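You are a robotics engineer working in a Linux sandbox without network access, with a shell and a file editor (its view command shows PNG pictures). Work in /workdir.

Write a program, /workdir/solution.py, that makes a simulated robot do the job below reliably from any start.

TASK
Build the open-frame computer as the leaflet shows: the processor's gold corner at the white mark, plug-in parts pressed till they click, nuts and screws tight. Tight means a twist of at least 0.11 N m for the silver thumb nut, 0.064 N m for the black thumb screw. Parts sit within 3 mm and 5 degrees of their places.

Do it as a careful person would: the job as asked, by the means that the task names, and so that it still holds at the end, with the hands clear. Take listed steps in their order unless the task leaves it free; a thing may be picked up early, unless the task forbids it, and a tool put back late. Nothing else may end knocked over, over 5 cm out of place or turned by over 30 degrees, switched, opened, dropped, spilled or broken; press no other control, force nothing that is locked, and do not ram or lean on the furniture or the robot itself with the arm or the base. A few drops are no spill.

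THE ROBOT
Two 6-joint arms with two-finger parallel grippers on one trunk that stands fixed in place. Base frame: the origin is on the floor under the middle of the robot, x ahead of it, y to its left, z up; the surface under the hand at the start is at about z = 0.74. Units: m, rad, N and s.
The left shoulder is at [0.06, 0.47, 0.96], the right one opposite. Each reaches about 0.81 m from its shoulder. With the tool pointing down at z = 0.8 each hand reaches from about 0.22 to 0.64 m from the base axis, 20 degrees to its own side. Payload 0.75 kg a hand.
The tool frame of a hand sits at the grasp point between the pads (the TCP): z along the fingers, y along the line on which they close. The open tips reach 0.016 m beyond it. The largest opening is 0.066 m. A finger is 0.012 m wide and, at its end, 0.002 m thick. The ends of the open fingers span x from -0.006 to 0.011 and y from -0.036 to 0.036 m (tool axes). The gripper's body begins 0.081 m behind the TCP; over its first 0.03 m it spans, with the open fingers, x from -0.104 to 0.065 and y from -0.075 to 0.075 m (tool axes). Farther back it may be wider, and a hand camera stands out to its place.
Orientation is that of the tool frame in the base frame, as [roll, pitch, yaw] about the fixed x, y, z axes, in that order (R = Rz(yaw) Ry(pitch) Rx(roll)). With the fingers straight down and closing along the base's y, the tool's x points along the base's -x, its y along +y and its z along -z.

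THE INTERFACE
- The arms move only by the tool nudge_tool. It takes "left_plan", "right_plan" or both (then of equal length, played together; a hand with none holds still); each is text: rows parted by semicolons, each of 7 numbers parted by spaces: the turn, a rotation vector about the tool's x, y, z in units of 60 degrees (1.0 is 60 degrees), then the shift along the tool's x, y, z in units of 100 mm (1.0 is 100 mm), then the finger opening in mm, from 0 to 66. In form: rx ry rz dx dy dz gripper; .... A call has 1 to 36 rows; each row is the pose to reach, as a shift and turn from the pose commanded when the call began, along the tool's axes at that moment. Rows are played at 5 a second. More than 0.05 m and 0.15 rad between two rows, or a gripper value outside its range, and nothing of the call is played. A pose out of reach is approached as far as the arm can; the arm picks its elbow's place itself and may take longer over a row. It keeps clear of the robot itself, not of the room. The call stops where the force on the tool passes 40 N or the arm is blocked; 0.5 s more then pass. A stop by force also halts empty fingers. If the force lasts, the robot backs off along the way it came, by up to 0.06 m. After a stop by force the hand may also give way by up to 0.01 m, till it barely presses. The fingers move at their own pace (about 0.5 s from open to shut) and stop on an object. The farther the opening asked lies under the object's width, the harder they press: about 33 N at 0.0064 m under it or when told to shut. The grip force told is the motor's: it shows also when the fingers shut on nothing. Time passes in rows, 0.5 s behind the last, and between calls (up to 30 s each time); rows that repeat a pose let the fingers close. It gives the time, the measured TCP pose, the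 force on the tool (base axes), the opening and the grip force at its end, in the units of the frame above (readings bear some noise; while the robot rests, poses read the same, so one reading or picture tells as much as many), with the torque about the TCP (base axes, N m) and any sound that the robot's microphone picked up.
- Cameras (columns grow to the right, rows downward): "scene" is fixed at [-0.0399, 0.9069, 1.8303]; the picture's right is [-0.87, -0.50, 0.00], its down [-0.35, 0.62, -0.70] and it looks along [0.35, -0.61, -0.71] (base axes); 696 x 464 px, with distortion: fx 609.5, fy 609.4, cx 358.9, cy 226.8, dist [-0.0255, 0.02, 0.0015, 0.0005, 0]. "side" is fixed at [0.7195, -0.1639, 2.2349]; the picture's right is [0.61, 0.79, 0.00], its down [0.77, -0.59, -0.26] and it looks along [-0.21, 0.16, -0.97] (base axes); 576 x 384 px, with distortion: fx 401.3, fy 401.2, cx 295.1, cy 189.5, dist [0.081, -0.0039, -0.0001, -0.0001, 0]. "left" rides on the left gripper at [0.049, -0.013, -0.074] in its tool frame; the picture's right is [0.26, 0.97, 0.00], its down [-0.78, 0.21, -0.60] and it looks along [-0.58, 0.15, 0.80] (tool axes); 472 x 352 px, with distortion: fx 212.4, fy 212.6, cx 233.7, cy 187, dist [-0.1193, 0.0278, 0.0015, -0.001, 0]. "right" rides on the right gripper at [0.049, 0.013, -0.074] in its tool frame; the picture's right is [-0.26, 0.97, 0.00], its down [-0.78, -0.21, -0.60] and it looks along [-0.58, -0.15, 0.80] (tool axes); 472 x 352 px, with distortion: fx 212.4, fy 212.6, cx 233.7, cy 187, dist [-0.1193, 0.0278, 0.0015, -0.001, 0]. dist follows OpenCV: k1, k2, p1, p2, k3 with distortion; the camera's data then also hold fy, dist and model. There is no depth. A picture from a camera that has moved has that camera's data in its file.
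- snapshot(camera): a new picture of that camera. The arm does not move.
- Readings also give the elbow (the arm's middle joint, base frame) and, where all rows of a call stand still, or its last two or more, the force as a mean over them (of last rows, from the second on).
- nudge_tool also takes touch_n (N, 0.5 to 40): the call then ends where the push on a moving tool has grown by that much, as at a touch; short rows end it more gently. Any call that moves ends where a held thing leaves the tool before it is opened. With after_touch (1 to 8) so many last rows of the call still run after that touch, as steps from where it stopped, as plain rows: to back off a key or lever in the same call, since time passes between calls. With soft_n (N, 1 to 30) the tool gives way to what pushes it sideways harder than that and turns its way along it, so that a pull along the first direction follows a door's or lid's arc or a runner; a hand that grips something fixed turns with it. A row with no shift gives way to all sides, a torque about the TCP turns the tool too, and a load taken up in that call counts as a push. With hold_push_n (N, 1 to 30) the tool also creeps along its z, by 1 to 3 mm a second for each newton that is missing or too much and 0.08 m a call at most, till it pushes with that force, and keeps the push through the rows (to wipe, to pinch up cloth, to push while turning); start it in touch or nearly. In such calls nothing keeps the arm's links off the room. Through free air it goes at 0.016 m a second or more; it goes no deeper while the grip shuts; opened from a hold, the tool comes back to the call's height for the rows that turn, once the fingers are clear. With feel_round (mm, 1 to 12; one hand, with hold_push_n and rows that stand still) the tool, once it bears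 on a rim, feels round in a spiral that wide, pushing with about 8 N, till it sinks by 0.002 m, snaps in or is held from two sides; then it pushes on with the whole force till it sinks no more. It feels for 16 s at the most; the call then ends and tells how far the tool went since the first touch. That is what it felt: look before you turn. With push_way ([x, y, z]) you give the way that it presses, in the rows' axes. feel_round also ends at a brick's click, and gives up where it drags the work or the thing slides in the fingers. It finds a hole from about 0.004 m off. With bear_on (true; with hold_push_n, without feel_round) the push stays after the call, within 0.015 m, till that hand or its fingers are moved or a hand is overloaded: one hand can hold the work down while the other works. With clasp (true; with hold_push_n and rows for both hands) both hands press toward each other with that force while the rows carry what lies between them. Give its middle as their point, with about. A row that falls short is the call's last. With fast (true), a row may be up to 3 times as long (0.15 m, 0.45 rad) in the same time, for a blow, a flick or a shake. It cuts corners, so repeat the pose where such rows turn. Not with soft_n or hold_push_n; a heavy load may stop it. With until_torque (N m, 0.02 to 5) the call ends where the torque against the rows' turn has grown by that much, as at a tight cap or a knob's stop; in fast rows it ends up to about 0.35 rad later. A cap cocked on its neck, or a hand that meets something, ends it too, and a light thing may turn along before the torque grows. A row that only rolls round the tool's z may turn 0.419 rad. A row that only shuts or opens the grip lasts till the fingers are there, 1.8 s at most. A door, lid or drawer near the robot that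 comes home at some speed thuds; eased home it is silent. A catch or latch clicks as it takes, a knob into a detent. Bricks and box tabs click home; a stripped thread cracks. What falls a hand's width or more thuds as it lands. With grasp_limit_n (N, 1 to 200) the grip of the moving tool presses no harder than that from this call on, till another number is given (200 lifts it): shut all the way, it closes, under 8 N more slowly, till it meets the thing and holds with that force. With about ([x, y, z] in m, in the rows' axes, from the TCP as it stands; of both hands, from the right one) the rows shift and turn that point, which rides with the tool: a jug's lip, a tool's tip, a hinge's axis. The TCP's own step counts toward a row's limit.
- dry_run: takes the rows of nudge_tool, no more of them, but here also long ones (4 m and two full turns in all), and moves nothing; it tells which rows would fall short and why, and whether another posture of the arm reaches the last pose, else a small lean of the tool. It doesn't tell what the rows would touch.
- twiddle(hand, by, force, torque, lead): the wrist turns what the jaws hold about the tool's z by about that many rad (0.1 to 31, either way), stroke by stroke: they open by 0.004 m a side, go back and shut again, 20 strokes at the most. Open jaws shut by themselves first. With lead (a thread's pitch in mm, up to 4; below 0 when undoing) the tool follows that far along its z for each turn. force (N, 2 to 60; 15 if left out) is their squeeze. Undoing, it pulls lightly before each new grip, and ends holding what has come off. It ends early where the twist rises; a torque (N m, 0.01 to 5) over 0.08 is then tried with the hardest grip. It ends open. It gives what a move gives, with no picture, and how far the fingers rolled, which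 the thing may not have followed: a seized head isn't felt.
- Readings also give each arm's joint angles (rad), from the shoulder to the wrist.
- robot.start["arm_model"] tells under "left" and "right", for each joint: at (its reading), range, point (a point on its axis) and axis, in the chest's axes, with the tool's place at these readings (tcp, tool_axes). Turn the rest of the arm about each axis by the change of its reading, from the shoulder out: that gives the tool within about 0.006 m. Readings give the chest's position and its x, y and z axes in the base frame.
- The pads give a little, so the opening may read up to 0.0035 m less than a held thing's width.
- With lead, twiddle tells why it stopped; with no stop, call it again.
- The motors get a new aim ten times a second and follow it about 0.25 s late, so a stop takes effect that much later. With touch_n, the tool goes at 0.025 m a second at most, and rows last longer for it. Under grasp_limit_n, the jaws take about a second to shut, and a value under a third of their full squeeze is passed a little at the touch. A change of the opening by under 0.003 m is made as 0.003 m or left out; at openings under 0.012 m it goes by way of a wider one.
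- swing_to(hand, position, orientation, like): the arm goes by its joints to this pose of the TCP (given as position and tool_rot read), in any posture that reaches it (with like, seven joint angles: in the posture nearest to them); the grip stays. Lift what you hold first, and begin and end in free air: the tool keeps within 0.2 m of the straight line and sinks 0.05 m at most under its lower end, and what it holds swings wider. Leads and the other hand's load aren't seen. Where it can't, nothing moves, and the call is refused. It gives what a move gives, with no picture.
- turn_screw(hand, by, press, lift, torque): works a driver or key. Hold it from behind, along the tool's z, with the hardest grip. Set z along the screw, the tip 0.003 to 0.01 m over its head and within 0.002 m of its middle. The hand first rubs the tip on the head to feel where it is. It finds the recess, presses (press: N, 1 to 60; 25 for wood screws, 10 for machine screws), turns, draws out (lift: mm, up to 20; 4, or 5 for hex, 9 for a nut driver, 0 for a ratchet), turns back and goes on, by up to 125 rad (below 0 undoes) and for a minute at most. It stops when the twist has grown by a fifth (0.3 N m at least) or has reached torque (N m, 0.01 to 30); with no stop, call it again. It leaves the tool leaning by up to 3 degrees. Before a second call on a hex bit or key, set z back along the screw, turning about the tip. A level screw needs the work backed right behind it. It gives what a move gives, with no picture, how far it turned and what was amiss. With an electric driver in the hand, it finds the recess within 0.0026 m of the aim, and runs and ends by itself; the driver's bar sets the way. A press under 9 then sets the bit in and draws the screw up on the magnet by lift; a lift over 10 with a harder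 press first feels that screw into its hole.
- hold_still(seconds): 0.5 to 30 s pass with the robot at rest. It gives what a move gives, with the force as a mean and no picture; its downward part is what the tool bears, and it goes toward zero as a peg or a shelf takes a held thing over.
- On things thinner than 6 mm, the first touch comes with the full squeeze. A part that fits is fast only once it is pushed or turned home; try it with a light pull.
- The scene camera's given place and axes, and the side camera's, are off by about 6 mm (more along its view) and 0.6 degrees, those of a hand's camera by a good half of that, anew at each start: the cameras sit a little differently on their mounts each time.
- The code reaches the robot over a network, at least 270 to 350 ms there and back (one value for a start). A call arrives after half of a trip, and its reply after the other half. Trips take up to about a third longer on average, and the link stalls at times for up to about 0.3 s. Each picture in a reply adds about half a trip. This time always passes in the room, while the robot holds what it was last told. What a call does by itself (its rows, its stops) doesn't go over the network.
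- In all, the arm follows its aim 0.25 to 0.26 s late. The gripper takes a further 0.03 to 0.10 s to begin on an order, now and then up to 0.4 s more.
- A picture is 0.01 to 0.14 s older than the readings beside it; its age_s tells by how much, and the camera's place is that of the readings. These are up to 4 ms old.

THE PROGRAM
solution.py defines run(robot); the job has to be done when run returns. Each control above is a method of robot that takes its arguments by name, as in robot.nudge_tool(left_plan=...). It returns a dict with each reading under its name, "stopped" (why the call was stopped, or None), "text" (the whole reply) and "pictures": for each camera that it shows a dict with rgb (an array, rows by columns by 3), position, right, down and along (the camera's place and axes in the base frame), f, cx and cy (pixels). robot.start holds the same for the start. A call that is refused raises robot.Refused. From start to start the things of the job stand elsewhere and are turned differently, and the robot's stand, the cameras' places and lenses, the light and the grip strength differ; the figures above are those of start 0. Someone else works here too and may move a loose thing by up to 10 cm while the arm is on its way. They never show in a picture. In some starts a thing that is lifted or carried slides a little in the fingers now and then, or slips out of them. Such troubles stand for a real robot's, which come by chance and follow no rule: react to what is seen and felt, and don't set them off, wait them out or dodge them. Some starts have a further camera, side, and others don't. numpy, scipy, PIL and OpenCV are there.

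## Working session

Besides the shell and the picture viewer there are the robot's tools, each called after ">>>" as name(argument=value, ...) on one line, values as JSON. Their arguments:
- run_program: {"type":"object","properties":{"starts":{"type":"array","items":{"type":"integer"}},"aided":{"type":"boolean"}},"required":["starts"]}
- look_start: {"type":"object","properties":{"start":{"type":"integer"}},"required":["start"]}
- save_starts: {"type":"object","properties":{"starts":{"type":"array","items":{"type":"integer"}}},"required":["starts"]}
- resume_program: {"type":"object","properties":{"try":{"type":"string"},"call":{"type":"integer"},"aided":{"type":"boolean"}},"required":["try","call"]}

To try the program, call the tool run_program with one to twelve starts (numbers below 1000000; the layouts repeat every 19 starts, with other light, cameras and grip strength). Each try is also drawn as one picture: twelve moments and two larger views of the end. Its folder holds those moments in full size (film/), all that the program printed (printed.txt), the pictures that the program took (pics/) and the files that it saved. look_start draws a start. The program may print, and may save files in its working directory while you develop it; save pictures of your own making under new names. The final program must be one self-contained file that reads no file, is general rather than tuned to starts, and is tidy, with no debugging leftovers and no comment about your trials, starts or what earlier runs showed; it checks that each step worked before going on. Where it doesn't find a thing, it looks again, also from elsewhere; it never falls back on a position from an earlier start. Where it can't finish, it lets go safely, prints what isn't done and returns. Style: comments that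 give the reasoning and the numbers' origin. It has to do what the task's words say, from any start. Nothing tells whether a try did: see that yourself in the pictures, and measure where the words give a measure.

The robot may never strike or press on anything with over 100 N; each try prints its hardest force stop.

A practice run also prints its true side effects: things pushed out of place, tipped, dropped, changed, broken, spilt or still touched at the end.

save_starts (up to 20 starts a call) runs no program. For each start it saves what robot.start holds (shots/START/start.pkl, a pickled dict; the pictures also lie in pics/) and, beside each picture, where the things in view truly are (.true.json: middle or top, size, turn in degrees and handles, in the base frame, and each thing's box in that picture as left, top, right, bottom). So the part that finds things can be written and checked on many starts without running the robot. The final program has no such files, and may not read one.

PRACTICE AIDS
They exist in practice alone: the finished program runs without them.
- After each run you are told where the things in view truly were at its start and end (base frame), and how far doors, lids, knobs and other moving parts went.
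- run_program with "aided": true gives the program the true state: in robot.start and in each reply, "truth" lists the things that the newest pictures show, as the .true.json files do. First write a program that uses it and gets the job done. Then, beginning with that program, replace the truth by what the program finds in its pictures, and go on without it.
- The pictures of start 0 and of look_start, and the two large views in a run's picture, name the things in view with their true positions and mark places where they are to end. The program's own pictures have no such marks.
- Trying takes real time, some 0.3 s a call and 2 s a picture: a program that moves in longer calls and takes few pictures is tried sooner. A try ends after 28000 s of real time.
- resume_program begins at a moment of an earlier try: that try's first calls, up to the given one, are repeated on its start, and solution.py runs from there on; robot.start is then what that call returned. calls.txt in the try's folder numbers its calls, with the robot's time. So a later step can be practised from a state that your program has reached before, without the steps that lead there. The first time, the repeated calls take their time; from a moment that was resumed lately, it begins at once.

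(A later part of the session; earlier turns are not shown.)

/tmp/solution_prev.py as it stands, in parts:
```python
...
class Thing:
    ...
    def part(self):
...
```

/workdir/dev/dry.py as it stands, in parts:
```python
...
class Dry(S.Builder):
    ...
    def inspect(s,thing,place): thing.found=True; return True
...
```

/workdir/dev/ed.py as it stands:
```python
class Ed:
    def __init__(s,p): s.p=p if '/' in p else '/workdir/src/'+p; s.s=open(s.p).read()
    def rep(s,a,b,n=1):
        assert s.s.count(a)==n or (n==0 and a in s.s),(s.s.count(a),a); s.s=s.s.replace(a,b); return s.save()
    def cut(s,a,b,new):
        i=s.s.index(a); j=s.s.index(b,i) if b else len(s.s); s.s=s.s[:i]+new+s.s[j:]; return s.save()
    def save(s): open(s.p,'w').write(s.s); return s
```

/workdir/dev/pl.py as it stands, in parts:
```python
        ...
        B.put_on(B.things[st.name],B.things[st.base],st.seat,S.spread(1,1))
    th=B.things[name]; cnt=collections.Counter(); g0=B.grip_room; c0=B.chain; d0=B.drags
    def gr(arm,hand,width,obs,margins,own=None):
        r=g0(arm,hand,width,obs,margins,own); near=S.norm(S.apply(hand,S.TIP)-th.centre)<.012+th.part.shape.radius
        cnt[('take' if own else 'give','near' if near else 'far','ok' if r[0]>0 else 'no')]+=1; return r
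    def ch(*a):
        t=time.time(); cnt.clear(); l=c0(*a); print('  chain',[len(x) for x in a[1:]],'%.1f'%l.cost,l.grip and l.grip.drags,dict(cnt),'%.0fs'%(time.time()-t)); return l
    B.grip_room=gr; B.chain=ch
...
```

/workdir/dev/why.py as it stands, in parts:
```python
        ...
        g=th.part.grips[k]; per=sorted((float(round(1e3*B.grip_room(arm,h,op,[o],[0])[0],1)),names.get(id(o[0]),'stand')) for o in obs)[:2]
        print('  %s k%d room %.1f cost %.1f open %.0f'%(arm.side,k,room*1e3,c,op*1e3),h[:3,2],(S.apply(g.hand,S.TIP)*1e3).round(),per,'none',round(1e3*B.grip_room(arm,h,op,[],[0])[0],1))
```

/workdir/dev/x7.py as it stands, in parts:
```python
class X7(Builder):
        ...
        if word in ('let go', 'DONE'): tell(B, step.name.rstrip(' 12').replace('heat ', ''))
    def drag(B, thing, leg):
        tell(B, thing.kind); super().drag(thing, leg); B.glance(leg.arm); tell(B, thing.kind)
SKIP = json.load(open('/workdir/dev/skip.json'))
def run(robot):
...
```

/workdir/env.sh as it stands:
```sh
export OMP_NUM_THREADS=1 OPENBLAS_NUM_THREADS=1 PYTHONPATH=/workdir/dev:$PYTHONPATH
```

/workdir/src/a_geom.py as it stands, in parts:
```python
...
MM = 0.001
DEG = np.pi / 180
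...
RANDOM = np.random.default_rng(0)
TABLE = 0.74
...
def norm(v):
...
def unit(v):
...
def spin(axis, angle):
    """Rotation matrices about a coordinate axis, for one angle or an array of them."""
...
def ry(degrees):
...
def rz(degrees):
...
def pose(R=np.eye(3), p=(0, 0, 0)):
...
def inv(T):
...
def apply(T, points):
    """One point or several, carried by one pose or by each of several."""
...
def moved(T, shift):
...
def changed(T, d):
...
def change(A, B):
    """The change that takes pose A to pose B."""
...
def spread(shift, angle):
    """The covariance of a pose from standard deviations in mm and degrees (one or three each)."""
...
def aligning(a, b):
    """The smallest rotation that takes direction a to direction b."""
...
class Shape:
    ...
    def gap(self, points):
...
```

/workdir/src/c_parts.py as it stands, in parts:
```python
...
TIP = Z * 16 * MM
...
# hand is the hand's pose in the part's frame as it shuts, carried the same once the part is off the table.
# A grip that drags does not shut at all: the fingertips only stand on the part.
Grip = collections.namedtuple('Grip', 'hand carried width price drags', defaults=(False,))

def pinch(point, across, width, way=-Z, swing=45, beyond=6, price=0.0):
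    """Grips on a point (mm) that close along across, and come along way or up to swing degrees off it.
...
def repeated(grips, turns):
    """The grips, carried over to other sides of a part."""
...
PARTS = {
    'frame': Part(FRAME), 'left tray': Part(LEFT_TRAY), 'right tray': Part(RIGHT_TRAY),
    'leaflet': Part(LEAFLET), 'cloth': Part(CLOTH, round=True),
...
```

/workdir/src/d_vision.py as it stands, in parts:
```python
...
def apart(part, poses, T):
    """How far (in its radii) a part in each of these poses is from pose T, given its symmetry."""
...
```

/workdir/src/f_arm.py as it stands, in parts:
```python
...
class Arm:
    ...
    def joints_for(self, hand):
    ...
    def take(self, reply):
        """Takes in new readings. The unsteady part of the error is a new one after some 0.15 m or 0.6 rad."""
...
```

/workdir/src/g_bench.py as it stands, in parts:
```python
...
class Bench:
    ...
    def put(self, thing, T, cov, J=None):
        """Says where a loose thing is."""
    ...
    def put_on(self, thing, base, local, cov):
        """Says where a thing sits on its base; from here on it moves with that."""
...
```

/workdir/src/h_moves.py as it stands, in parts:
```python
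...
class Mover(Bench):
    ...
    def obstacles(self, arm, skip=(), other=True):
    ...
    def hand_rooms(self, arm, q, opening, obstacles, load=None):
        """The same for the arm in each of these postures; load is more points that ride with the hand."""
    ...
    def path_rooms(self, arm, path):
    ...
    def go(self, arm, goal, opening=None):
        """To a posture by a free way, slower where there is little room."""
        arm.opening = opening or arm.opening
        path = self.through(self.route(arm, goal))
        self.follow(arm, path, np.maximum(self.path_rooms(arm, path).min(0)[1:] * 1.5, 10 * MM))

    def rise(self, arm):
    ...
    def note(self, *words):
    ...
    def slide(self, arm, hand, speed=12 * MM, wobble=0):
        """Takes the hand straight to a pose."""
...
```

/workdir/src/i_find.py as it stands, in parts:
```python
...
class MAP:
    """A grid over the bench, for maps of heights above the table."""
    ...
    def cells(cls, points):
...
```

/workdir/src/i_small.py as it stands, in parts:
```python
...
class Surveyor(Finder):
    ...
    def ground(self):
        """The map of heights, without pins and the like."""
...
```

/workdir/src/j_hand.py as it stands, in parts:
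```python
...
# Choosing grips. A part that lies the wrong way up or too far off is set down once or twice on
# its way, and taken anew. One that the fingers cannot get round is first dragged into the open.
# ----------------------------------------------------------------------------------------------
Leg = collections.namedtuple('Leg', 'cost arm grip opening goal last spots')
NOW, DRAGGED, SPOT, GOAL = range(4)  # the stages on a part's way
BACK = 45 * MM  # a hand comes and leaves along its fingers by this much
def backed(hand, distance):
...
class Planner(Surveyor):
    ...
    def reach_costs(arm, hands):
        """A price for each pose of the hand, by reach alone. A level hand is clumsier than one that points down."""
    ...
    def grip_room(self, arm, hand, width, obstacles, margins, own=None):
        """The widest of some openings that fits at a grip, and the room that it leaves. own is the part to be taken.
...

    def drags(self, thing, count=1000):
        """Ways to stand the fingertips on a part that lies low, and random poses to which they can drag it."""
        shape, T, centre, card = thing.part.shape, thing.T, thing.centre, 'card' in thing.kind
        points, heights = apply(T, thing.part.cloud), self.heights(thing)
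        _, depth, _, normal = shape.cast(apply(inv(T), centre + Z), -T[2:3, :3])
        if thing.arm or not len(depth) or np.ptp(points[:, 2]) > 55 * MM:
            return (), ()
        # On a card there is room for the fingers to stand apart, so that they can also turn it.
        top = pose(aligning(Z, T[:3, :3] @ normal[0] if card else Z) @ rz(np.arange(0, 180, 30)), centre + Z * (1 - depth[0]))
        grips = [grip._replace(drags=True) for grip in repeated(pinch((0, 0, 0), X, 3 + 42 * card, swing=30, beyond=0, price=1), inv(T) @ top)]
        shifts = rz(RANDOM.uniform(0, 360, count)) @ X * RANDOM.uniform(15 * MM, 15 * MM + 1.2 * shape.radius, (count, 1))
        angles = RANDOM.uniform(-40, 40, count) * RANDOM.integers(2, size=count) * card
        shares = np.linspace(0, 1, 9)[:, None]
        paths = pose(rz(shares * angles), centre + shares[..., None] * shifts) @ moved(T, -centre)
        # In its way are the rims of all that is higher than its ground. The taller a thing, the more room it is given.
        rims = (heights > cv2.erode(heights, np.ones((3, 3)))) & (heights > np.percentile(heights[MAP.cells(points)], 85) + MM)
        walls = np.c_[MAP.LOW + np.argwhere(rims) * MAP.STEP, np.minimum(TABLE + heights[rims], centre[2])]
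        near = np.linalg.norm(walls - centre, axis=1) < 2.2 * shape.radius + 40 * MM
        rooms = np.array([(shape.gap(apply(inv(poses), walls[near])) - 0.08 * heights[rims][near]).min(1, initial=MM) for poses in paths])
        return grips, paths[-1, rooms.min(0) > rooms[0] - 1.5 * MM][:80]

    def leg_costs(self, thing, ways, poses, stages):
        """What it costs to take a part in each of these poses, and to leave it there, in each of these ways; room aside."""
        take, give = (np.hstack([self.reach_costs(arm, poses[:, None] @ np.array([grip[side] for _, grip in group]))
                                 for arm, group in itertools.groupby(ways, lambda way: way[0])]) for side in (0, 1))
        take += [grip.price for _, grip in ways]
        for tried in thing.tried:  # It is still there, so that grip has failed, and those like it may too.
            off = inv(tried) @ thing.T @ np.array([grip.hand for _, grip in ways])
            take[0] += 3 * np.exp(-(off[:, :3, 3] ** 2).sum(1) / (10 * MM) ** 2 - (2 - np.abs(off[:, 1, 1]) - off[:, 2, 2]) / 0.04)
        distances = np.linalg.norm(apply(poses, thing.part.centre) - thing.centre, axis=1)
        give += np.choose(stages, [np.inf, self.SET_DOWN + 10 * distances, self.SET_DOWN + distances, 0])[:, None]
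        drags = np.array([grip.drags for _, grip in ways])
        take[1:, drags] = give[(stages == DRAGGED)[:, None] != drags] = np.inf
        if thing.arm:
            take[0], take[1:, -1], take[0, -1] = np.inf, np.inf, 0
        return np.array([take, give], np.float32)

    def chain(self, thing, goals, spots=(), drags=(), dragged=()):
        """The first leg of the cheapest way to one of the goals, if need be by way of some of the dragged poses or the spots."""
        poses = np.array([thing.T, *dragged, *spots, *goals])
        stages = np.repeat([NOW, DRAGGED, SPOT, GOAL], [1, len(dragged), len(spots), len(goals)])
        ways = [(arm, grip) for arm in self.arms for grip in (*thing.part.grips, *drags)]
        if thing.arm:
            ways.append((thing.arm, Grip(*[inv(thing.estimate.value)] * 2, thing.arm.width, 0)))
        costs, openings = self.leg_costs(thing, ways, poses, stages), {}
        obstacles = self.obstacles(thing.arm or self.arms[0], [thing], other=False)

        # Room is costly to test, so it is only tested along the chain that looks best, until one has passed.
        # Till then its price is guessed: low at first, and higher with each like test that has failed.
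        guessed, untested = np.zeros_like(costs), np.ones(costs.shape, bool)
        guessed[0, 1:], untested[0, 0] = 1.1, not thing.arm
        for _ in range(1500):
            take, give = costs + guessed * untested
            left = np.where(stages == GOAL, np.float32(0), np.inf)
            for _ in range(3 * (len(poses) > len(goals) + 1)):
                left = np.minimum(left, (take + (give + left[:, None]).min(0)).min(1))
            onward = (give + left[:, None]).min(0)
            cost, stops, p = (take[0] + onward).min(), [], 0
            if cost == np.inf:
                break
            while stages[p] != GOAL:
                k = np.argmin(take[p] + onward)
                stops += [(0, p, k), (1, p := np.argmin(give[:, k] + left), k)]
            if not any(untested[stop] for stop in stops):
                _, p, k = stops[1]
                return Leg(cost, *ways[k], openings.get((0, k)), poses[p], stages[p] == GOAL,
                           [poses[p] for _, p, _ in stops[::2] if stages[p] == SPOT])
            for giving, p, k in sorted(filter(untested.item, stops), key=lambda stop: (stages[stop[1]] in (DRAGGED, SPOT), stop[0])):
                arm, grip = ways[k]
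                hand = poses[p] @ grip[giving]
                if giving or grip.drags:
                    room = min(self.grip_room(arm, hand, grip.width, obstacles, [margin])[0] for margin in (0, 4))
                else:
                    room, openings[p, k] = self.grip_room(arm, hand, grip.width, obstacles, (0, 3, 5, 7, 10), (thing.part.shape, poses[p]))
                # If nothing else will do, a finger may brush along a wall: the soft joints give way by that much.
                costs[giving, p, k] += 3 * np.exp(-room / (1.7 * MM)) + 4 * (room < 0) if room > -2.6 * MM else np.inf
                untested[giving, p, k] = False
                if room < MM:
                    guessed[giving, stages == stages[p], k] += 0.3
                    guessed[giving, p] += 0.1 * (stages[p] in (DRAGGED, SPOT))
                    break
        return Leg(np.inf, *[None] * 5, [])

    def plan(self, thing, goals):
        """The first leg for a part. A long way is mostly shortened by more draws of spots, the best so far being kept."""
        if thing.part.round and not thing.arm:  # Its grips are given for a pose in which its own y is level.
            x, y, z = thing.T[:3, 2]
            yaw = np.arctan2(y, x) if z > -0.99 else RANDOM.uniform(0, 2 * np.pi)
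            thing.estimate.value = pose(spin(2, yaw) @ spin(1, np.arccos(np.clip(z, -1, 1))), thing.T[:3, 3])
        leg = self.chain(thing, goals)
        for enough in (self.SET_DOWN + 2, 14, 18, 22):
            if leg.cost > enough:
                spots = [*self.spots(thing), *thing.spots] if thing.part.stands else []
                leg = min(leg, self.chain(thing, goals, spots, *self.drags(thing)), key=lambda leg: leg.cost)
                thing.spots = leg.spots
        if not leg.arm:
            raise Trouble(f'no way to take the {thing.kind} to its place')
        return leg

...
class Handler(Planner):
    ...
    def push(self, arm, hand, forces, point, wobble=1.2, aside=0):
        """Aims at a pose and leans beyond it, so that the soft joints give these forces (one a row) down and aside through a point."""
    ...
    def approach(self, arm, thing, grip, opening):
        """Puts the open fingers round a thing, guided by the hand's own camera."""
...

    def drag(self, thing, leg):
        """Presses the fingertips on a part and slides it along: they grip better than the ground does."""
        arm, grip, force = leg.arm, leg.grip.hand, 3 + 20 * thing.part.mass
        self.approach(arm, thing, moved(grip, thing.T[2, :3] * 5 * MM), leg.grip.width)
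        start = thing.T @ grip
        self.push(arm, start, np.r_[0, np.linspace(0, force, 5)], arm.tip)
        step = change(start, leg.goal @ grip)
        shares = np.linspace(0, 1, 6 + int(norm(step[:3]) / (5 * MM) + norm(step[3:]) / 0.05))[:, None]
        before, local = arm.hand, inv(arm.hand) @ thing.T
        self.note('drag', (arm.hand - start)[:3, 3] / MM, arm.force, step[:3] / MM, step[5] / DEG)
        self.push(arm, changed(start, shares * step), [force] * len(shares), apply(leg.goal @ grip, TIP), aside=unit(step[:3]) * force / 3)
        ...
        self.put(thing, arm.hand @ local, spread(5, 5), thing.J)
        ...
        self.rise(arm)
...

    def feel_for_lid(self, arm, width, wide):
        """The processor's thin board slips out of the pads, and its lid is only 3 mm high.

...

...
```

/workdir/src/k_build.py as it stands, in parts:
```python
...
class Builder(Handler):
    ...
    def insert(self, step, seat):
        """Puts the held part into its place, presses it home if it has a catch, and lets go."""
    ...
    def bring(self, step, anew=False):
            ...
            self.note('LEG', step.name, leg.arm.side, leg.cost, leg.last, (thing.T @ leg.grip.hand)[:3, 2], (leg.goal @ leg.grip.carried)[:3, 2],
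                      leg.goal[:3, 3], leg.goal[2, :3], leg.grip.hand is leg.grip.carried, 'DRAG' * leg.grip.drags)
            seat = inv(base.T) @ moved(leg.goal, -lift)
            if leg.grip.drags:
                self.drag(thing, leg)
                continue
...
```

```bash
cd /workdir; . ./env.sh
cat > /tmp/e2.py <<'EOF'
import sys; sys.path.insert(0,'/workdir/dev')
from ed import Ed
e=Ed('h_moves.py')
e.rep("np.maximum(self.path_rooms(arm, path).min(0)[1:] * 1.5, 10 * MM))","np.clip(self.path_rooms(arm, path).min(0)[1:] * 1.5, 10 * MM, 36 * MM))")
e=Ed('c_parts.py')
e.rep("""# A grip that drags does not shut at all: the fingertips only stand on the part.
Grip = collections.namedtuple('Grip', 'hand carried width price drags', defaults=(False,))""","""# In a shove the fingers do not shut at all, but only bear on the part in this direction.
Grip = collections.namedtuple('Grip', 'hand carried width price shove', defaults=(np.zeros(3),))""")
e=Ed('j_hand.py')
e.rep("is first dragged into the open","is first shoved into the open")
e.rep("NOW, DRAGGED, SPOT, GOAL","NOW, SHOVED, SPOT, GOAL")
e.cut("    def drags(self","    def leg_costs",'''    def shoves(self, thing, count=1000):
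        """Ways to shove a part that lies low, and random poses to which they can slide it.

        A nut or screw is caged under the fingertips, 9 mm apart. On anything heavier they would slip, so they push on its side.
        """
        shape, T, centre = thing.part.shape, thing.T, thing.centre
        points, heights, up = apply(T, thing.part.cloud), self.heights(thing), T[2, :3]
        if thing.arm or np.ptp(points[:, 2]) > 55 * MM:
            return (), ()
        lengths, grips = RANDOM.uniform(15 * MM, 50 * MM + shape.radius, count), []
        if thing.part.round:
            leans = pose(rz(np.array([0, -25, 25]))[:, None] @ ry(np.array([0, -12, 12]))).reshape(-1, 4, 4)
            top = pose(aligning(X, T[:3, 1] * [1, 1, 0]), np.r_[centre[:2], points[:, 2].max() - MM])
            grips = [grip._replace(shove=-up) for grip in repeated(pinch((0, 0, 0), X, 9, swing=30, beyond=0, price=1), inv(T) @ top @ leans)]
            ways, angles = rz(RANDOM.uniform(0, 360, count)) @ X, np.zeros(count)
        else:
            sides = [unit(way - up * (way @ up)) for way in (X, Y, Z, -X, -Y, -Z) if abs(way @ up) < 0.7]
            for side in sides:
                across, local = np.cross(up, side), thing.part.cloud - thing.part.centre
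                # The fingers, which taper, touch the upper edge when their middle is 11 mm off it.
                middle = local[np.abs(local @ across) < 35 * MM]
                point = thing.part.centre + side * ((middle @ side).min() - 11 * MM) + up * (middle @ up).max()
                grips += [grip._replace(shove=side) for grip in pinch(
                    point / MM, across, min(np.ptp(local @ across) / 2 / MM, 60), -up, 30, 0.45 * np.ptp(local @ up) / MM, 1)]
            ways = (rz(RANDOM.uniform(-10, 10, count)) @ T[:3, :3] @ RANDOM.choice(sides, count)[..., None])[..., 0] * [1, 1, 0]
            angles = RANDOM.uniform(-0.15, 0.15, count) * lengths / MM
        shares = np.linspace(0, 1, 9)[:, None]
        paths = pose(rz(shares * angles), centre + (shares * lengths)[..., None] * ways) @ moved(T, -centre)
        # In its way are the rims of all that is higher than its ground. The taller a thing, the more room it is given.
        rims = (heights > cv2.erode(heights, np.ones((3, 3)))) & (heights > np.percentile(heights[MAP.cells(points)], 85) + MM)
        walls = np.c_[MAP.LOW + np.argwhere(rims) * MAP.STEP, np.minimum(TABLE + heights[rims], centre[2])]
        near = np.linalg.norm(walls - centre, axis=1) < 2 * shape.radius + 70 * MM
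        rooms = np.array([(shape.gap(apply(inv(poses), walls[near])) - 0.08 * heights[rims][near]).min(1, initial=MM) for poses in paths])
        return grips, paths[-1, rooms.min(0) > rooms[0] - 1.5 * MM][:80]

''')
e.rep('''        distances = np.linalg.norm(apply(poses, thing.part.centre) - thing.centre, axis=1)
        give += np.choose(stages, [np.inf, self.SET_DOWN + 10 * distances, self.SET_DOWN + distances, 0])[:, None]
        drags = np.array([grip.drags for _, grip in ways])
        take[1:, drags] = give[(stages == DRAGGED)[:, None] != drags] = np.inf
''','''        shifts = apply(poses, thing.part.centre) - thing.centre
        distances = np.linalg.norm(shifts, axis=1)
        give += np.choose(stages, [np.inf, self.SET_DOWN + 10 * distances, self.SET_DOWN + distances, 0])[:, None]
        shoves = np.array([thing.T[:3, :3] @ grip.shove for _, grip in ways])
        take[1:, shoves.any(1)] = give[(stages == SHOVED)[:, None] != shoves.any(1)] = np.inf
        give[shoves.any(1) & (shoves[:, 2] > -0.5) & (shifts @ shoves.T < 0.8 * distances[:, None])] = np.inf
''')
e.rep("def chain(self, thing, goals, spots=(), drags=(), dragged=()):","def chain(self, thing, goals, spots=(), shoves=(), shoved=()):")
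e.rep("some of the dragged poses","some of the shoved poses")
e.rep("*dragged, *spots","*shoved, *spots")
e.rep("[NOW, DRAGGED, SPOT, GOAL], [1, len(dragged),","[NOW, SHOVED, SPOT, GOAL], [1, len(shoved),")
e.rep("(*thing.part.grips, *drags)","(*thing.part.grips, *shoves)")
e.rep("(DRAGGED, SPOT)","(SHOVED, SPOT)",2)
e.rep('''                if giving or grip.drags:
                    room = min(self.grip_room(arm, hand, grip.width, obstacles, [margin])[0] for margin in (0, 4))
''','''                if grip.shove.any():
                    room, _ = self.grip_room(arm, poses[p] @ moved(grip.hand, -grip.shove * 3 * MM), grip.width, obstacles, [0])
                elif giving:
                    room = min(self.grip_room(arm, hand, grip.width, obstacles, [margin])[0] for margin in (0, 4))
''')
e.rep("*self.drags(thing))","*self.shoves(thing))")
e.cut("    def drag(self, thing, leg):","    def feel_for_lid",'''    def shove(self, thing, leg):
        """Slides a part along. The fingers come to 6 mm from it, and then bear on it with 4 N from above or 2 N from the side."""
        arm, grip, shove = leg.arm, leg.grip.hand, thing.T[:3, :3] @ leg.grip.shove
        self.approach(arm, thing, moved(grip, -leg.grip.shove * 6 * MM), leg.grip.width)
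        start, force = thing.T @ grip, -4 * shove[2]
        self.push(arm, start, np.r_[0, np.linspace(0, force, 5)], arm.tip)
        step = change(start, leg.goal @ grip)
        shares = np.linspace(0, 1, 6 + int(norm(step[:3]) / (5 * MM) + norm(step[3:]) / 0.05))[:, None]
        before, local = arm.hand, inv(arm.hand) @ thing.T
        self.note('shove', (arm.hand - start)[:3, 3] / MM, arm.force, step[:3] / MM, step[5] / DEG)
        self.push(arm, changed(start, shares * step), [force] * len(shares), apply(leg.goal @ grip, TIP), aside=unit(step[:3]) * 2)
        self.note('shoved', change(before, arm.hand)[:3] / MM, change(before, arm.hand)[5] / DEG, arm.force)
        self.put(thing, arm.hand @ local, spread(5, 5), thing.J)
        self.slide(arm, moved(arm.hand, -shove * 8 * MM))
        self.rise(arm)
        thing.found = thing.part.round and self.inspect(thing, thing.centre)

''')
e=Ed('k_build.py')
e.rep("'DRAG' * leg.grip.drags)","'SHOVE' * bool(leg.grip.shove.any()))")
e.rep('''            if leg.grip.drags:
                self.drag(thing, leg)''','''            if leg.grip.shove.any():
                self.shove(thing, leg)''')
e=Ed('/workdir/dev/x7.py'); e.rep("def drag(B","def shove(B"); e.rep("super().drag(","super().shove(")
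e=Ed('/workdir/dev/dry.py'); e.rep("'drag')","'shove','shoved')")
e=Ed('/workdir/dev/pl.py'); e.rep("; d0=B.drags",""); e.rep("l.grip.drags","l.grip.shove")
EOF
python3 /tmp/e2.py; python3 dev/build.py dev/wrap.py dev/x7.py; cd dev; timeout 280 python3 -u dry.py 0,9,13 graphics 2>&1 | cut -c1-220
```

```text
NO ATTR reshape 609
2869 lines
== layout 0
Traceback (most recent call last):
  File "/workdir/dev/dry.py", line 58, in <module>
    try: B.install(st)
         ~~~~~~~~~^^^^
  File "/workdir/src/k_build.py", line 357, in install
    self.bring(step, step.clicks and attempt % 2 and not self.link.clicked(since))
    ~~~~~~~~~~^^^^^^^^^^^^^^^^^^^^^^^^^^^^^^^^^^^^^^^^^^^^^^^^^^^^^^^^^^^^^^^^^^^^
  File "/workdir/src/k_build.py", line 312, in bring
    leg = self.plan(thing, moved(base.T @ self.seats(step), lift))
  File "/workdir/src/j_hand.py", line 150, in plan
    leg = self.chain(thing, goals)
  File "/workdir/src/j_hand.py", line 105, in chain
    costs, openings = self.leg_costs(thing, ways, poses, stages), {}
                      ~~~~~~~~~~~~~~^^^^^^^^^^^^^^^^^^^^^^^^^^^^
  File "/workdir/src/j_hand.py", line 92, in leg_costs
    drags = np.array([grip.drags for _, grip in ways])
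                      ^^^^^^^^^^
AttributeError: 'Grip' object has no attribute 'drags'Traceback (most recent call last):
  File "/tmp/e2.py", line 11, in <module>
    e.rep("NOW, DRAGGED, SPOT, GOAL","NOW, SHOVED, SPOT, GOAL")
    ~~~~~^^^^^^^^^^^^^^^^^^^^^^^^^^^^^^^^^^^^^^^^^^^^^^^^^^^^^^
  File "/workdir/dev/ed.py", line 4, in rep
    assert s.s.count(a)==n or (n==0 and a in s.s),(s.s.count(a),a); s.s=s.s.replace(a,b); return s.save()
           ^^^^^^^^^^^^^^^^^^^^^^^^^^^^^^^^^^^^^^
AssertionError: (2, 'NOW, DRAGGED, SPOT, GOAL')
```

```bash
cd /workdir; . ./env.sh
python3 - <<'EOF'
s=open('/tmp/e2.py').read()
i=s.index('e.rep("NOW, DRAGGED, SPOT, GOAL"')
s="import sys; sys.path.insert(0,'/workdir/dev')\nfrom ed import Ed\ne=Ed('j_hand.py')\n"+s[i:].replace('e.rep("NOW, DRAGGED, SPOT, GOAL","NOW, SHOVED, SPOT, GOAL")','e.rep("NOW, DRAGGED, SPOT, GOAL =","NOW, SHOVED, SPOT, GOAL =")')
open('/tmp/e2.py','w').write(s)
EOF
python3 /tmp/e2.py && python3 dev/build.py dev/wrap.py dev/x7.py && cd dev && timeout 400 python3 -u dry.py 0,9,13 graphics 2>&1 | cut -c1-220
```

```text
NO ATTR reshape 609
2887 lines
== layout 0
   0 LEG graphics card right 11.661808 False [ 0.01  0.13 -0.99] [ 0.01  0.13 -0.99] [ 0.66 -0.22  0.74] [ 1.   -0.01  0.09] True SHOVE
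   13 shove [-0.01 -0.   -0.01] [0. 0. 0.] [ 0.62 18.1   0.  ] -0.68
   16 shoved [ 0.63 18.1   0.  ] -0.68 [0. 0. 0.]
   20 LEG graphics card right 6.4280615 False [-0.09  0.   -1.  ] [ 0.06  0.03 -1.  ] [ 0.5  -0.55  0.82] [ 0. -1.  0.] False 
   53 LEG graphics card right 1.3302453 True [ 0.45 -0.74 -0.5 ] [-0.01  0.5  -0.87] [ 0.44 -0.02  0.76] [0. 0. 1.] True 
  cpu 14.6 graphics card
sim 96 calls 33 pics 18
== layout 9
   0 LEG graphics card right 17.90262 False [ 0.36  0.13 -0.92] [ 0.37  0.11 -0.92] [ 0.51 -0.23  0.75] [ 1.    0.07 -0.  ] True SHOVE
   12 shove [-0.01 -0.   -0.02] [0. 0. 0.] [-21.59  -8.56   0.  ] -2.7
   16 shoved [-21.6   -8.57  -0.02] -2.7 [0. 0. 0.]
   20 LEG graphics card right 12.024906 False [ 0.07  0.38 -0.92] [ 0.06  0.02 -1.  ] [ 0.49 -0.53  0.82] [ 0. -1.  0.] False 
   63 LEG graphics card right 1.2739003 True [ 0.31 -0.81 -0.5 ] [-0.    0.5  -0.87] [ 0.44 -0.02  0.76] [0. 0. 1.] True 
  cpu 34.4 graphics card
sim 111 calls 34 pics 18
== layout 13
   0 LEG graphics card right 15.903049 False [ 0.02  0.38 -0.92] [-0.05  0.38 -0.92] [ 0.53 -0.37  0.75] [ 1.    0.01 -0.08] True SHOVE
   13 shove [-0.01 -0.   -0.01] [0. 0. 0.] [-21.31 -75.35   0.  ] 11.11
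   20 shoved [-21.34 -75.34  -0.01] 11.11 [0. 0. 0.]
   23 LEG graphics card right 9.363123 False [ 0.28 -0.09 -0.96] [ 0.06  0.02 -1.  ] [ 0.51 -0.61  0.82] [ 0. -1.  0.] False 
   64 LEG graphics card right 1.2310905 True [ 0.26 -0.83 -0.5 ] [ 0.    0.5  -0.87] [ 0.44 -0.02  0.76] [0. 0. 1.] True 
  cpu 11.2 graphics card
sim 107 calls 33 pics 18
```

```bash
cd /workdir; . ./env.sh; cd dev; (timeout 500 python3 -u dry.py 17,2,14 screw 2>&1 | grep -v twist | cut -c1-200 > /tmp/o1.txt &) ; FLIP=1 timeout 500 python3 -u dry.py 17,12,4 screw 2>&1 | grep -v twist | cut -c1-200; sleep 20; cat /tmp/o1.txt
```

```text
== layout 17
screw 1: no way to take the screw to its place; trying again
   0 TROUBLE screw 1 no way to take the screw to its place
screw 1: no way to take the screw to its place; trying again
   2 TROUBLE screw 1 no way to take the screw to its place
screw 1: no way to take the screw to its place; trying again
   4 TROUBLE screw 1 no way to take the screw to its place
== layout 17
   0 LEG screw 1 right 11.223098 False [-0.42  0.06 -0.9 ] [-0.42  0.06 -0.9 ] [ 0.21 -0.3   0.75] [-1.  0.  0.] True SHOVE
   12 shove [-0. -0. -0.] [0. 0. 0.] [-14.  -12.8   0. ] 0.0
   15 shoved [-14.   -12.79  -0.  ] -0.0 [0. 0. 0.]
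   19 LEG screw 1 right 5.3674283 True [-0.46  0.17 -0.87] [-0.16  0.91 -0.38] [ 0.41 -0.08  0.86] [-0. -0.  1.] True 
  cpu 26.2 screw 1
   184 LEG screw 2 right 8.349882 False [-0.53  0.47 -0.71] [-0.21  0.68 -0.71] [ 0.36 -0.34  0.75] [-1.  0.  0.] True 
   210 LEG screw 2 right 2.2452736 True [ 0.11 -0.37 -0.92] [ 0.    0.92 -0.38] [ 0.47 -0.08  0.86] [ 0. -0.  1.] True 
  cpu 11.7 screw 2
sim 375 calls 131 pics 46
== layout 2
   0 LEG screw 1 right 8.336967 False [-0.56 -0.23 -0.79] [ 0.18 -0.58 -0.79] [ 0.4  -0.4   0.75] [-1.  0.  0.] True 
   27 LEG screw 1 right 2.1692667 True [-0.15  0.48 -0.87] [-0.    0.87 -0.5 ] [ 0.46 -0.18  0.86] [ 0. -0.  1.] True 
  cpu 8.7 screw 1
   198 LEG screw 2 right 5.218484 True [-0.21 -0.3  -0.93] [ 0.17  0.98 -0.13] [ 0.53 -0.18  0.86] [ 0. -0.  1.] True 
  cpu 7.9 screw 2
sim 362 calls 124 pics 43
== layout 14
   0 LEG screw 1 right 10.539888 False [-0.28 -0.26 -0.92] [-0.28 -0.26 -0.92] [ 0.26 -0.29  0.75] [-1.  0.  0.] True SHOVE
   11 shove [-0. -0. -0.] [0. 0. 0.] [-21.72  15.31   0.  ] 0.0
   15 shoved [-21.71  15.3   -0.  ] 0.0 [0. 0. 0.]
   19 LEG screw 1 right 5.3958673 True [-0.27  0.25 -0.93] [ 0.09  0.99 -0.13] [ 0.45 -0.08  0.86] [ 0. -0.  1.] True 
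  cpu 25.9 screw 1
   192 LEG screw 2 right 1.3061876 True [-0.37 -0.1  -0.92] [ 0.1   0.37 -0.92] [ 0.52 -0.08  0.86] [-0. -0.  1.] True 
  cpu 1.9 screw 2
sim 354 calls 121 pics 39
```

```bash
cd /workdir; . ./env.sh; cd dev; cat > sh.py <<'EOF'
from dry import *
np.set_printoptions(suppress=True,precision=2,linewidth=200)
n,name=sys.argv[1].split(':'); name=name.replace('_',' '); B=Dry(int(n))
for st in S.STEPS:
    if st.name==name: break
    B.put_on(B.things[st.name],B.things[st.base],st.seat,S.spread(1,1))
th=B.things[name]
x,y,z=th.T[:3,2]; th.estimate.value=S.pose(S.spin(2,np.arctan2(y,x))@S.spin(1,np.arccos(np.clip(z,-1,1))),th.T[:3,3])
print(th.centre, th.T[:3,2], 'in tray', S.apply(S.inv(B.things['right tray'].T),th.centre)*1e3)
grips,poses=B.shoves(th); arm=B.arms[1]; obs=B.obstacles(arm,[th],other=False)
names=['floor','wall','stand']+[k for k,t in B.things.items() if t.found and t is not th]+['self']
def best(T,grips,own,top=3):
    H=T@np.array([g.hand for g in grips]); c=B.reach_costs(arm,H); res=[]
    for k in np.nonzero(np.isfinite(c))[0]:
        g=grips[k]
        r=B.grip_room(arm,H[k],g.width,obs,(0,3,5,7,10),(th.part.shape,T)) if own else B.grip_room(arm,H[k],g.width,obs,[0])
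        res.append((r[0],k,c[k],r[1]))
    for r,k,c,op in sorted(res,reverse=True)[:top]:
        q=arm.joints_for(np.array([S.backed(H[k],d) for d in (0,.008,.02,.045)])); R=B.hand_rooms(arm,q,op,obs).min(1)
        print('   k%d room %.1f cost %.1f'%(k,r*1e3,c),H[k][:3,2],H[k][:3,0],[(names[i],round(float(R[i])*1e3,1)) for i in np.argsort(R)[:2]])
best(th.T,grips,False,6); print('pinch'); best(th.T,th.part.grips,True)
sh=(S.apply(poses,th.part.centre)-th.centre)[:,:2]*1e3; print(len(poses),sh[np.argsort(np.arctan2(sh[:,1],sh[:,0]))][::5].round().tolist())
for d in eval(sys.argv[2]) if len(sys.argv)>2 else []:
    print('shift',d); best(S.moved(th.T,np.r_[d,0]*1e-3),th.part.grips,True,2)
EOF
FLIP=1 timeout 280 python3 sh.py 17:screw_1 "[(0,20),(0,40),(20,50),(-15,0),(-25,0)]"
```

```text
[ 0.22 -0.29  0.75] [-0.5   0.87  0.  ] in tray [-140.23  -40.41   13.24]
   k16 room 3.3 cost 0.2 [-0.51  0.14 -0.85] [-0.65  0.58  0.49] [('right tray', 3.3), ('stand', 11.8)]
   k34 room 3.3 cost 0.2 [-0.42  0.06 -0.9 ] [-0.71  0.6   0.37] [('right tray', 3.3), ('stand', 7.4)]
   k46 room 2.3 cost 0.4 [-0.3   0.12 -0.94] [-0.44  0.86  0.25] [('stand', 2.3), ('right tray', 3.1)]
   k52 room 1.9 cost 0.3 [-0.33 -0.02 -0.94] [-0.76  0.6   0.25] [('stand', 1.9), ('right tray', 3.3)]
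   k37 room 1.6 cost 0.4 [-0.3   0.12 -0.94] [ 0.44 -0.86 -0.25] [('stand', 1.6), ('right tray', 1.7)]
   k1 room 1.6 cost 0.4 [-0.41  0.34 -0.85] [ 0.34 -0.8  -0.49] [('right tray', 1.6), ('stand', 2.2)]
pinch
   k325 room -2.5 cost 0.3 [-0.42  0.06 -0.91] [-0.41  0.88  0.24] [('right tray', -2.5), ('stand', 2.2)]
   k321 room -2.7 cost 0.3 [-0.46  0.17 -0.87] [-0.35  0.87  0.36] [('right tray', -2.7), ('floor', 5.9)]
   k317 room -3.0 cost 0.3 [-0.51  0.28 -0.81] [-0.28  0.84  0.47] [('right tray', -3.0), ('stand', 5.3)]
80 [[-51.0, -1.0], [-54.0, -14.0], [-55.0, -22.0], [-14.0, -10.0], [-23.0, -18.0], [-18.0, -31.0], [-15.0, -40.0], [1.0, -43.0], [-1.0, 30.0], [-7.0, 64.0], [-23.0, 57.0], [-25.0, 36.0], [-30.0, 28.0], [-13.0, 10.0], [-31.0, 12.0], [-32.0, 6.0]]
shift (0, 20)
   k325 room -0.1 cost 0.2 [-0.42  0.06 -0.91] [-0.41  0.88  0.24] [('right tray', -0.1), ('stand', 2.2)]
   k321 room -0.6 cost 0.2 [-0.46  0.17 -0.87] [-0.35  0.87  0.36] [('right tray', -0.6), ('floor', 5.2)]
shift (0, 40)
   k325 room 0.1 cost 0.2 [-0.42  0.06 -0.91] [-0.41  0.88  0.24] [('right tray', 0.1), ('stand', 2.2)]
   k321 room 0.1 cost 0.2 [-0.46  0.17 -0.87] [-0.35  0.87  0.36] [('right tray', 0.1), ('floor', 5.9)]
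shift (20, 50)
   k387 room 1.0 cost 1.1 [-0.22 -0.13 -0.97] [ 0.84  0.48 -0.26] [('right tray', 1.0), ('stand', 5.9)]
   k377 room 0.9 cost 1.1 [-0.22 -0.13 -0.97] [ 0.84  0.48 -0.26] [('right tray', 0.9), ('floor', 6.8)]
shift (-15, 0)
   k313 room -2.7 cost 0.3 [-0.54  0.39 -0.75] [-0.22  0.79  0.57] [('stand', -2.7), ('right tray', -0.5)]
   k315 room -3.0 cost 0.3 [-0.51  0.28 -0.81] [ 0.28 -0.84 -0.47] [('stand', -3.0), ('right tray', -1.8)]
shift (-25, 0)
   k307 room -10.8 cost 0.4 [-0.56  0.49 -0.66] [ 0.14 -0.73 -0.66] [('stand', -10.8), ('right tray', -2.9)]
   k309 room -11.6 cost 0.3 [-0.56  0.49 -0.66] [-0.14  0.73  0.66] [('stand', -11.6), ('right tray', -0.2)]
```

```bash
cd /workdir; . ./env.sh
cat > /tmp/e3.py <<'EOF'
import sys; sys.path.insert(0,'/workdir/dev')
from ed import Ed
e=Ed('j_hand.py')
e.cut("        rooms = np.array([(shape.gap(apply(inv(poses), walls[near]))","    def leg_costs",'''        rooms = np.array([(shape.gap(apply(inv(poses), walls[near])) - 0.08 * heights[rims][near]).min(1, initial=15 * MM) for poses in paths])
        free = np.nonzero(rooms.min(0) > np.minimum(rooms[0], MM) - 1.5 * MM)[0]
        if thing.part.round:  # Of the many places for so small a part, those in the open and away from the robot's beam are best.
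            free = free[np.argsort(-np.minimum(rooms[-1], (apply(paths[-1], thing.part.centre)[:, 0] - 0.21) / 2)[free])[:20]]
        return grips, paths[-1, free[:80]]

''')
EOF
python3 /tmp/e3.py && python3 dev/build.py dev/wrap.py dev/x7.py && cd dev && (timeout 280 python3 -u dry.py 17,14,9 screw 2>&1 | grep -v twist | cut -c1-200 > /tmp/o1.txt &) ; cd /workdir/dev; FLIP=1 timeout 280 python3 -u dry.py 17,12,4 screw 2>&1 | grep -v twist | cut -c1-200; cat /tmp/o1.txt
```

```text
NO ATTR reshape 609
2890 lines
== layout 17
screw 1: no way to take the screw to its place; trying again
   0 TROUBLE screw 1 no way to take the screw to its place
== layout 17
   0 LEG screw 1 right 10.931736 False [-0.33 -0.02 -0.94] [-0.33 -0.02 -0.94] [ 0.22 -0.24  0.75] [-1.  0.  0.] True SHOVE
   12 shove [-0. -0. -0.] [0. 0. 0.] [-2.57 41.13  0.  ] 0.0
   16 shoved [-2.56 41.11 -0.  ] 0.0 [0. 0. 0.]
   20 LEG screw 1 right 5.308823 True [-0.51  0.28 -0.81] [-0.15  0.85 -0.5 ] [ 0.41 -0.08  0.86] [-0. -0.  1.] True 
  cpu 23.5 screw 1
   185 LEG screw 2 right 8.349882 False [-0.53  0.47 -0.71] [-0.21  0.68 -0.71] [ 0.36 -0.34  0.75] [-1.  0.  0.] True 
   211 LEG screw 2 right 2.2451966 True [ 0.11 -0.37 -0.92] [ 0.    0.92 -0.38] [ 0.47 -0.08  0.86] [ 0. -0.  1.] True 
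  cpu 13.0 screw 2
sim 375 calls 131 pics 46
== layout 14
   0 LEG screw 1 right 10.1507435 False [-0.28 -0.26 -0.92] [-0.28 -0.26 -0.92] [ 0.26 -0.31  0.75] [-1.  0.  0.] True SHOVE
   11 shove [-0. -0. -0.] [0. 0. 0.] [-25.32   2.72   0.  ] 0.0
   15 shoved [-25.31   2.71  -0.  ] 0.0 [0. 0. 0.]
   19 LEG screw 1 right 4.72071 True [-0.27  0.25 -0.93] [ 0.09  0.99 -0.13] [ 0.45 -0.08  0.86] [ 0. -0.  1.] True 
  cpu 16.8 screw 1
   192 LEG screw 2 right 1.3061876 True [-0.37 -0.1  -0.92] [ 0.1   0.37 -0.92] [ 0.52 -0.08  0.86] [-0. -0.  1.] True 
  cpu 1.9 screw 2
sim 354 calls 121 pics 39
== layout 9
   0 LEG screw 1 right 7.0034704 False [-0.27 -0.18 -0.94] [-0.27 -0.18 -0.94] [ 0.24 -0.3   0.75] [-1.  0.  0.] True SHOVE
   12 shove [-0. -0. -0.] [0. 0. 0.] [-13.93  21.55   0.  ] 0.0
   15 shoved [-13.92  21.55  -0.  ] 0.0 [0. 0. 0.]
   19 LEG screw 1 right 1.993801 True [-0.44  0.24 -0.87] [-0.01  0.87 -0.5 ] [ 0.45 -0.13  0.86] [ 0. -0.  1.] True 
  cpu 12.2 screw 1
   183 LEG screw 2 right 2.0421047 True [-0.11  0.49 -0.87] [-0.01  0.87 -0.5 ] [ 0.51 -0.13  0.86] [ 0. -0.  1.] True 
  cpu 1.5 screw 2
sim 345 calls 120 pics 39
```

```bash
cd /workdir; . ./env.sh; cd dev; FLIP=1 timeout 100 python3 -u pl.py 17:screw_1 | cut -c1-250 & cd /workdir/dev; FLIP=1 timeout 100 python3 sh.py 17:screw_1 "[(0,60),(10,60),(30,60)]" | tail -12; wait
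```

```text
   k321 room -2.7 cost 0.3 [-0.46  0.17 -0.87] [-0.35  0.87  0.36] [('right tray', -2.7), ('floor', 5.9)]
   k317 room -3.0 cost 0.3 [-0.51  0.28 -0.81] [-0.28  0.84  0.47] [('right tray', -3.0), ('stand', 5.3)]
20 [[5.0, 50.0], [2.0, 42.0], [0.0, 48.0], [-4.0, 45.0]]
shift (0, 60)
   k325 room 0.1 cost 0.2 [-0.42  0.06 -0.91] [-0.41  0.88  0.24] [('right tray', 0.1), ('stand', 2.2)]
   k321 room 0.1 cost 0.2 [-0.46  0.17 -0.87] [-0.35  0.87  0.36] [('right tray', 0.1), ('floor', 5.9)]
shift (10, 60)
   k367 room 0.2 cost 1.0 [-0.22 -0.13 -0.97] [ 0.84  0.48 -0.26] [('stand', 0.2), ('right tray', 1.0)]
   k329 room 0.1 cost 0.2 [-0.36 -0.06 -0.93] [-0.46  0.88  0.12] [('right tray', 0.1), ('stand', 3.4)]
shift (30, 60)
   k243 room 2.3 cost 0.3 [-0.35  0.61 -0.71] [-0.35  0.61  0.71] [('right tray', 2.3), ('stand', 7.8)]
   k245 room 2.3 cost 0.4 [-0.3   0.53 -0.79] [-0.4   0.69  0.61] [('stand', 2.3), ('right tray', 3.6)]
== 17:screw_1
  chain [24] inf None {('take', 'near', 'no'): 93} 6s
  chain [24, 500, 162, 20] inf None {('take', 'near', 'no'): 179, ('give', 'near', 'no'): 35, ('give', 'near', 'ok'): 11, ('give', 'far', 'ok'): 182, ('take', 'far', 'no'): 801, ('give', 'far', 'no'): 944, ('take', 'far', 'ok'): 3} 59s
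```

```bash
cd /workdir; . ./env.sh
cat > /tmp/e4.py <<'EOF'
import sys; sys.path.insert(0,'/workdir/dev')
from ed import Ed
e=Ed('j_hand.py')
e.rep("guessed[giving, stages == stages[p], k] += 0.3","guessed[giving, stages == stages[p], k] += 1 if stages[p] == SHOVED else 0.3")
e=Ed('/workdir/dev/pl.py')
e.rep("""cnt[('take' if own else 'give','near' if near else 'far','ok' if r[0]>0 else 'no')]+=1""","""L=sys._getframe(1); L=(L if L.f_code.co_name=='chain' else L.f_back).f_locals; cnt[('tg'[L['giving']]+['NOW','SHOVED','SPOT','GOAL'][L['stages'][L['p']]]+('+' if r[0]>0 else '-'))]+=1""")
EOF
python3 /tmp/e4.py; cd dev; FLIP=1 timeout 200 python3 -u pl.py 17:screw_1 | cut -c1-250 & cd /workdir/dev; timeout 200 python3 -u pl.py 9:graphics_card 14:screw_1 0:cooler | cut -c1-250; wait
```

```text
== 9:graphics_card
  chain [1] inf None {'tNOW-': 36, 'gGOAL-': 2} 1s
  chain [1, 500, 72, 11] 17.8 [-0.07  1.    0.  ] {'tNOW-': 36, 'tNOW+': 10, 'gGOAL-': 96, 'gGOAL+': 6, 'tSHOVED-': 95, 'tSHOVED+': 1, 'tSPOT+': 2, 'tSPOT-': 1, 'gSHOVED+': 1, 'gSPOT+': 2} 6s
  chain [1, 501, 72, 15] 24.6 [-0.07  1.    0.  ] {'tNOW-': 36, 'tNOW+': 9, 'gGOAL-': 96, 'gGOAL+': 4, 'tSHOVED-': 309, 'tSPOT-': 1, 'tSPOT+': 1, 'gSHOVED+': 1, 'gSPOT+': 2} 11s
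== 14:screw_1
  chain [24] inf None {'tNOW-': 96} 6s
  chain [24, 500, 162, 20] 9.7 [ 1. -0. -0.] {'tNOW-': 145, 'tNOW+': 26, 'gGOAL-': 58, 'gGOAL+': 42, 'tSHOVED-': 17, 'tSHOVED+': 3, 'gSHOVED-': 4, 'gSHOVED+': 2} 12s
== 0:cooler
  chain [1] inf None {} 0s
  chain [1, 500, 0, 0] 27.8 [0. 0. 0.] {'tNOW+': 9, 'gGOAL+': 40, 'tSPOT-': 623, 'tSPOT+': 31, 'gSPOT-': 210, 'gGOAL-': 12, 'gSPOT+': 16, 'tNOW-': 2} 15s
  chain [1, 503, 0, 0] 22.6 [0. 0. 0.] {'tNOW+': 10, 'gGOAL+': 36, 'tSPOT-': 514, 'tSPOT+': 21, 'gSPOT-': 88, 'gGOAL-': 12, 'gSPOT+': 10, 'tNOW-': 2} 13s
  chain [1, 503, 0, 0] 20.1 [0. 0. 0.] {'tNOW+': 10, 'gGOAL+': 38, 'tSPOT-': 410, 'tSPOT+': 20, 'gSPOT-': 74, 'gGOAL-': 12, 'gSPOT+': 10, 'tNOW-': 2} 12s
== 17:screw_1
  chain [24] inf None {'tNOW-': 93} 4s
  chain [24, 500, 162, 20] 18.9 [ 1. -0. -0.] {'tNOW-': 171, 'tNOW+': 11, 'gGOAL+': 178, 'tSHOVED-': 552, 'gGOAL-': 1074, 'tSHOVED+': 5, 'tSPOT+': 18, 'gSHOVED+': 5, 'tSPOT-': 9, 'gSPOT+': 20, 'gSPOT-': 60} 54s
  chain [24, 500, 162, 20] 18.1 [ 1. -0. -0.] {'tNOW-': 171, 'tNOW+': 11, 'gGOAL+': 178, 'tSHOVED-': 483, 'gGOAL-': 1074, 'tSHOVED+': 3, 'tSPOT-': 15, 'tSPOT+': 8, 'gSHOVED+': 6, 'gSPOT+': 9, 'gSPOT-': 25} 51s
  chain [24, 500, 162, 20] 18.0 [ 1. -0. -0.] {'tNOW-': 171, 'tNOW+': 11, 'gGOAL+': 178, 'tSHOVED-': 496, 'gGOAL-': 1070, 'tSHOVED+': 2, 'tSPOT+': 9, 'gSHOVED-': 1, 'gSHOVED+': 3, 'gSPOT+': 11, 'gSPOT-': 15, 'tSPOT-': 7} 54s
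```

```bash
cd /workdir; . ./env.sh; sed -i 's/for _ in range(1500):/for _ in range(2500):/' src/j_hand.py; python3 dev/build.py dev/wrap.py dev/x7.py; cd dev; (timeout 400 python3 -u dry.py 5,10 all 2>&1 | grep -E "==|TROUBLE|sim|Error|LEG|cpu" | awk '/LEG/{printf "%s:%.0f%s ", $3, ($5=="left"||$5=="right")?$6:$5, (/SHOVE/?"S":""); next} /cpu/{printf "(%s) ", $2; next} {print}' > /tmp/o1.txt &) ; timeout 400 python3 -u dry.py 1,18 all 2>&1 | grep -E "==|TROUBLE|sim|Error|LEG|cpu" | awk '/LEG/{printf "%s:%.0f%s ", $3, ($5=="left"||$5=="right")?$6:$5, (/SHOVE/?"S":""); next} /cpu/{printf "(%s) ", $2; next} {print}'; sleep 15; cat /tmp/o1.txt
```

```text
NO ATTR reshape 609
2890 lines
== layout 1
processor:3 (2.2) socket:2 (1.8) nut:1 (3.1) nut:1 (3.4) heat:6 (2.4) memory:1 (0.7) memory:1 (1.4) cooler:15 cooler:10 cooler:3 (17.4) fan:1 (1.0) sound:1 (0.8) graphics:9 graphics:4 (16.7) screw:4 (3.6) screw:1 (1.5) disk:1 (0.6) sim 1212 calls 406 pics 201
== layout 18
processor:4 (2.0) socket:2 (1.5) nut:14S nut:10 nut:1 (73.9) nut:2 (6.0) heat:3 (1.5) memory:1 (0.7) memory:1 (0.5) cooler:17 cooler:13 cooler:8 cooler:3 (27.8) fan:0 (1.6) sound:1 (1.5) graphics:1 (1.6) screw:13S screw:7 (47.4) screw:11S screw:5 (33.6) disk:0 (0.5) sim 1305 calls 437 pics 218
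== layout 5
processor:9 processor:3 (4.9) socket:1 (1.5) nut:3 (2.5) nut:1 (3.5) heat:6 (2.0) memory:1 (0.8) memory:1 (1.6) cooler:12    585 TROUBLE cooler no free way for the arm
cooler:12    587 TROUBLE cooler no free way for the arm
cooler:12    589 TROUBLE cooler no free way for the arm
cooler:11    591 TROUBLE cooler no free way for the arm
cooler:11 cooler:7 cooler:2 (32.9) fan:1 (1.3) sound:1 (0.8) graphics:12 graphics:1 (12.8) screw:9 screw:2 (14.5) screw:7 (17.1) disk:1 (0.8) sim 1314 calls 443 pics 217
== layout 10
processor:2 (2.0) socket:2 (2.0) nut:10 nut:4 (17.5) nut:1 (6.0) heat:2 (2.1) memory:1 (0.9) memory:1 (0.7) cooler:1 (1.2) fan:8 fan:1 (9.9) sound:1 (1.1) graphics:1 (0.8) screw:7S screw:2 (22.5) screw:1 (2.7) disk:0 (0.7) sim 1150 calls 392 pics 201
```

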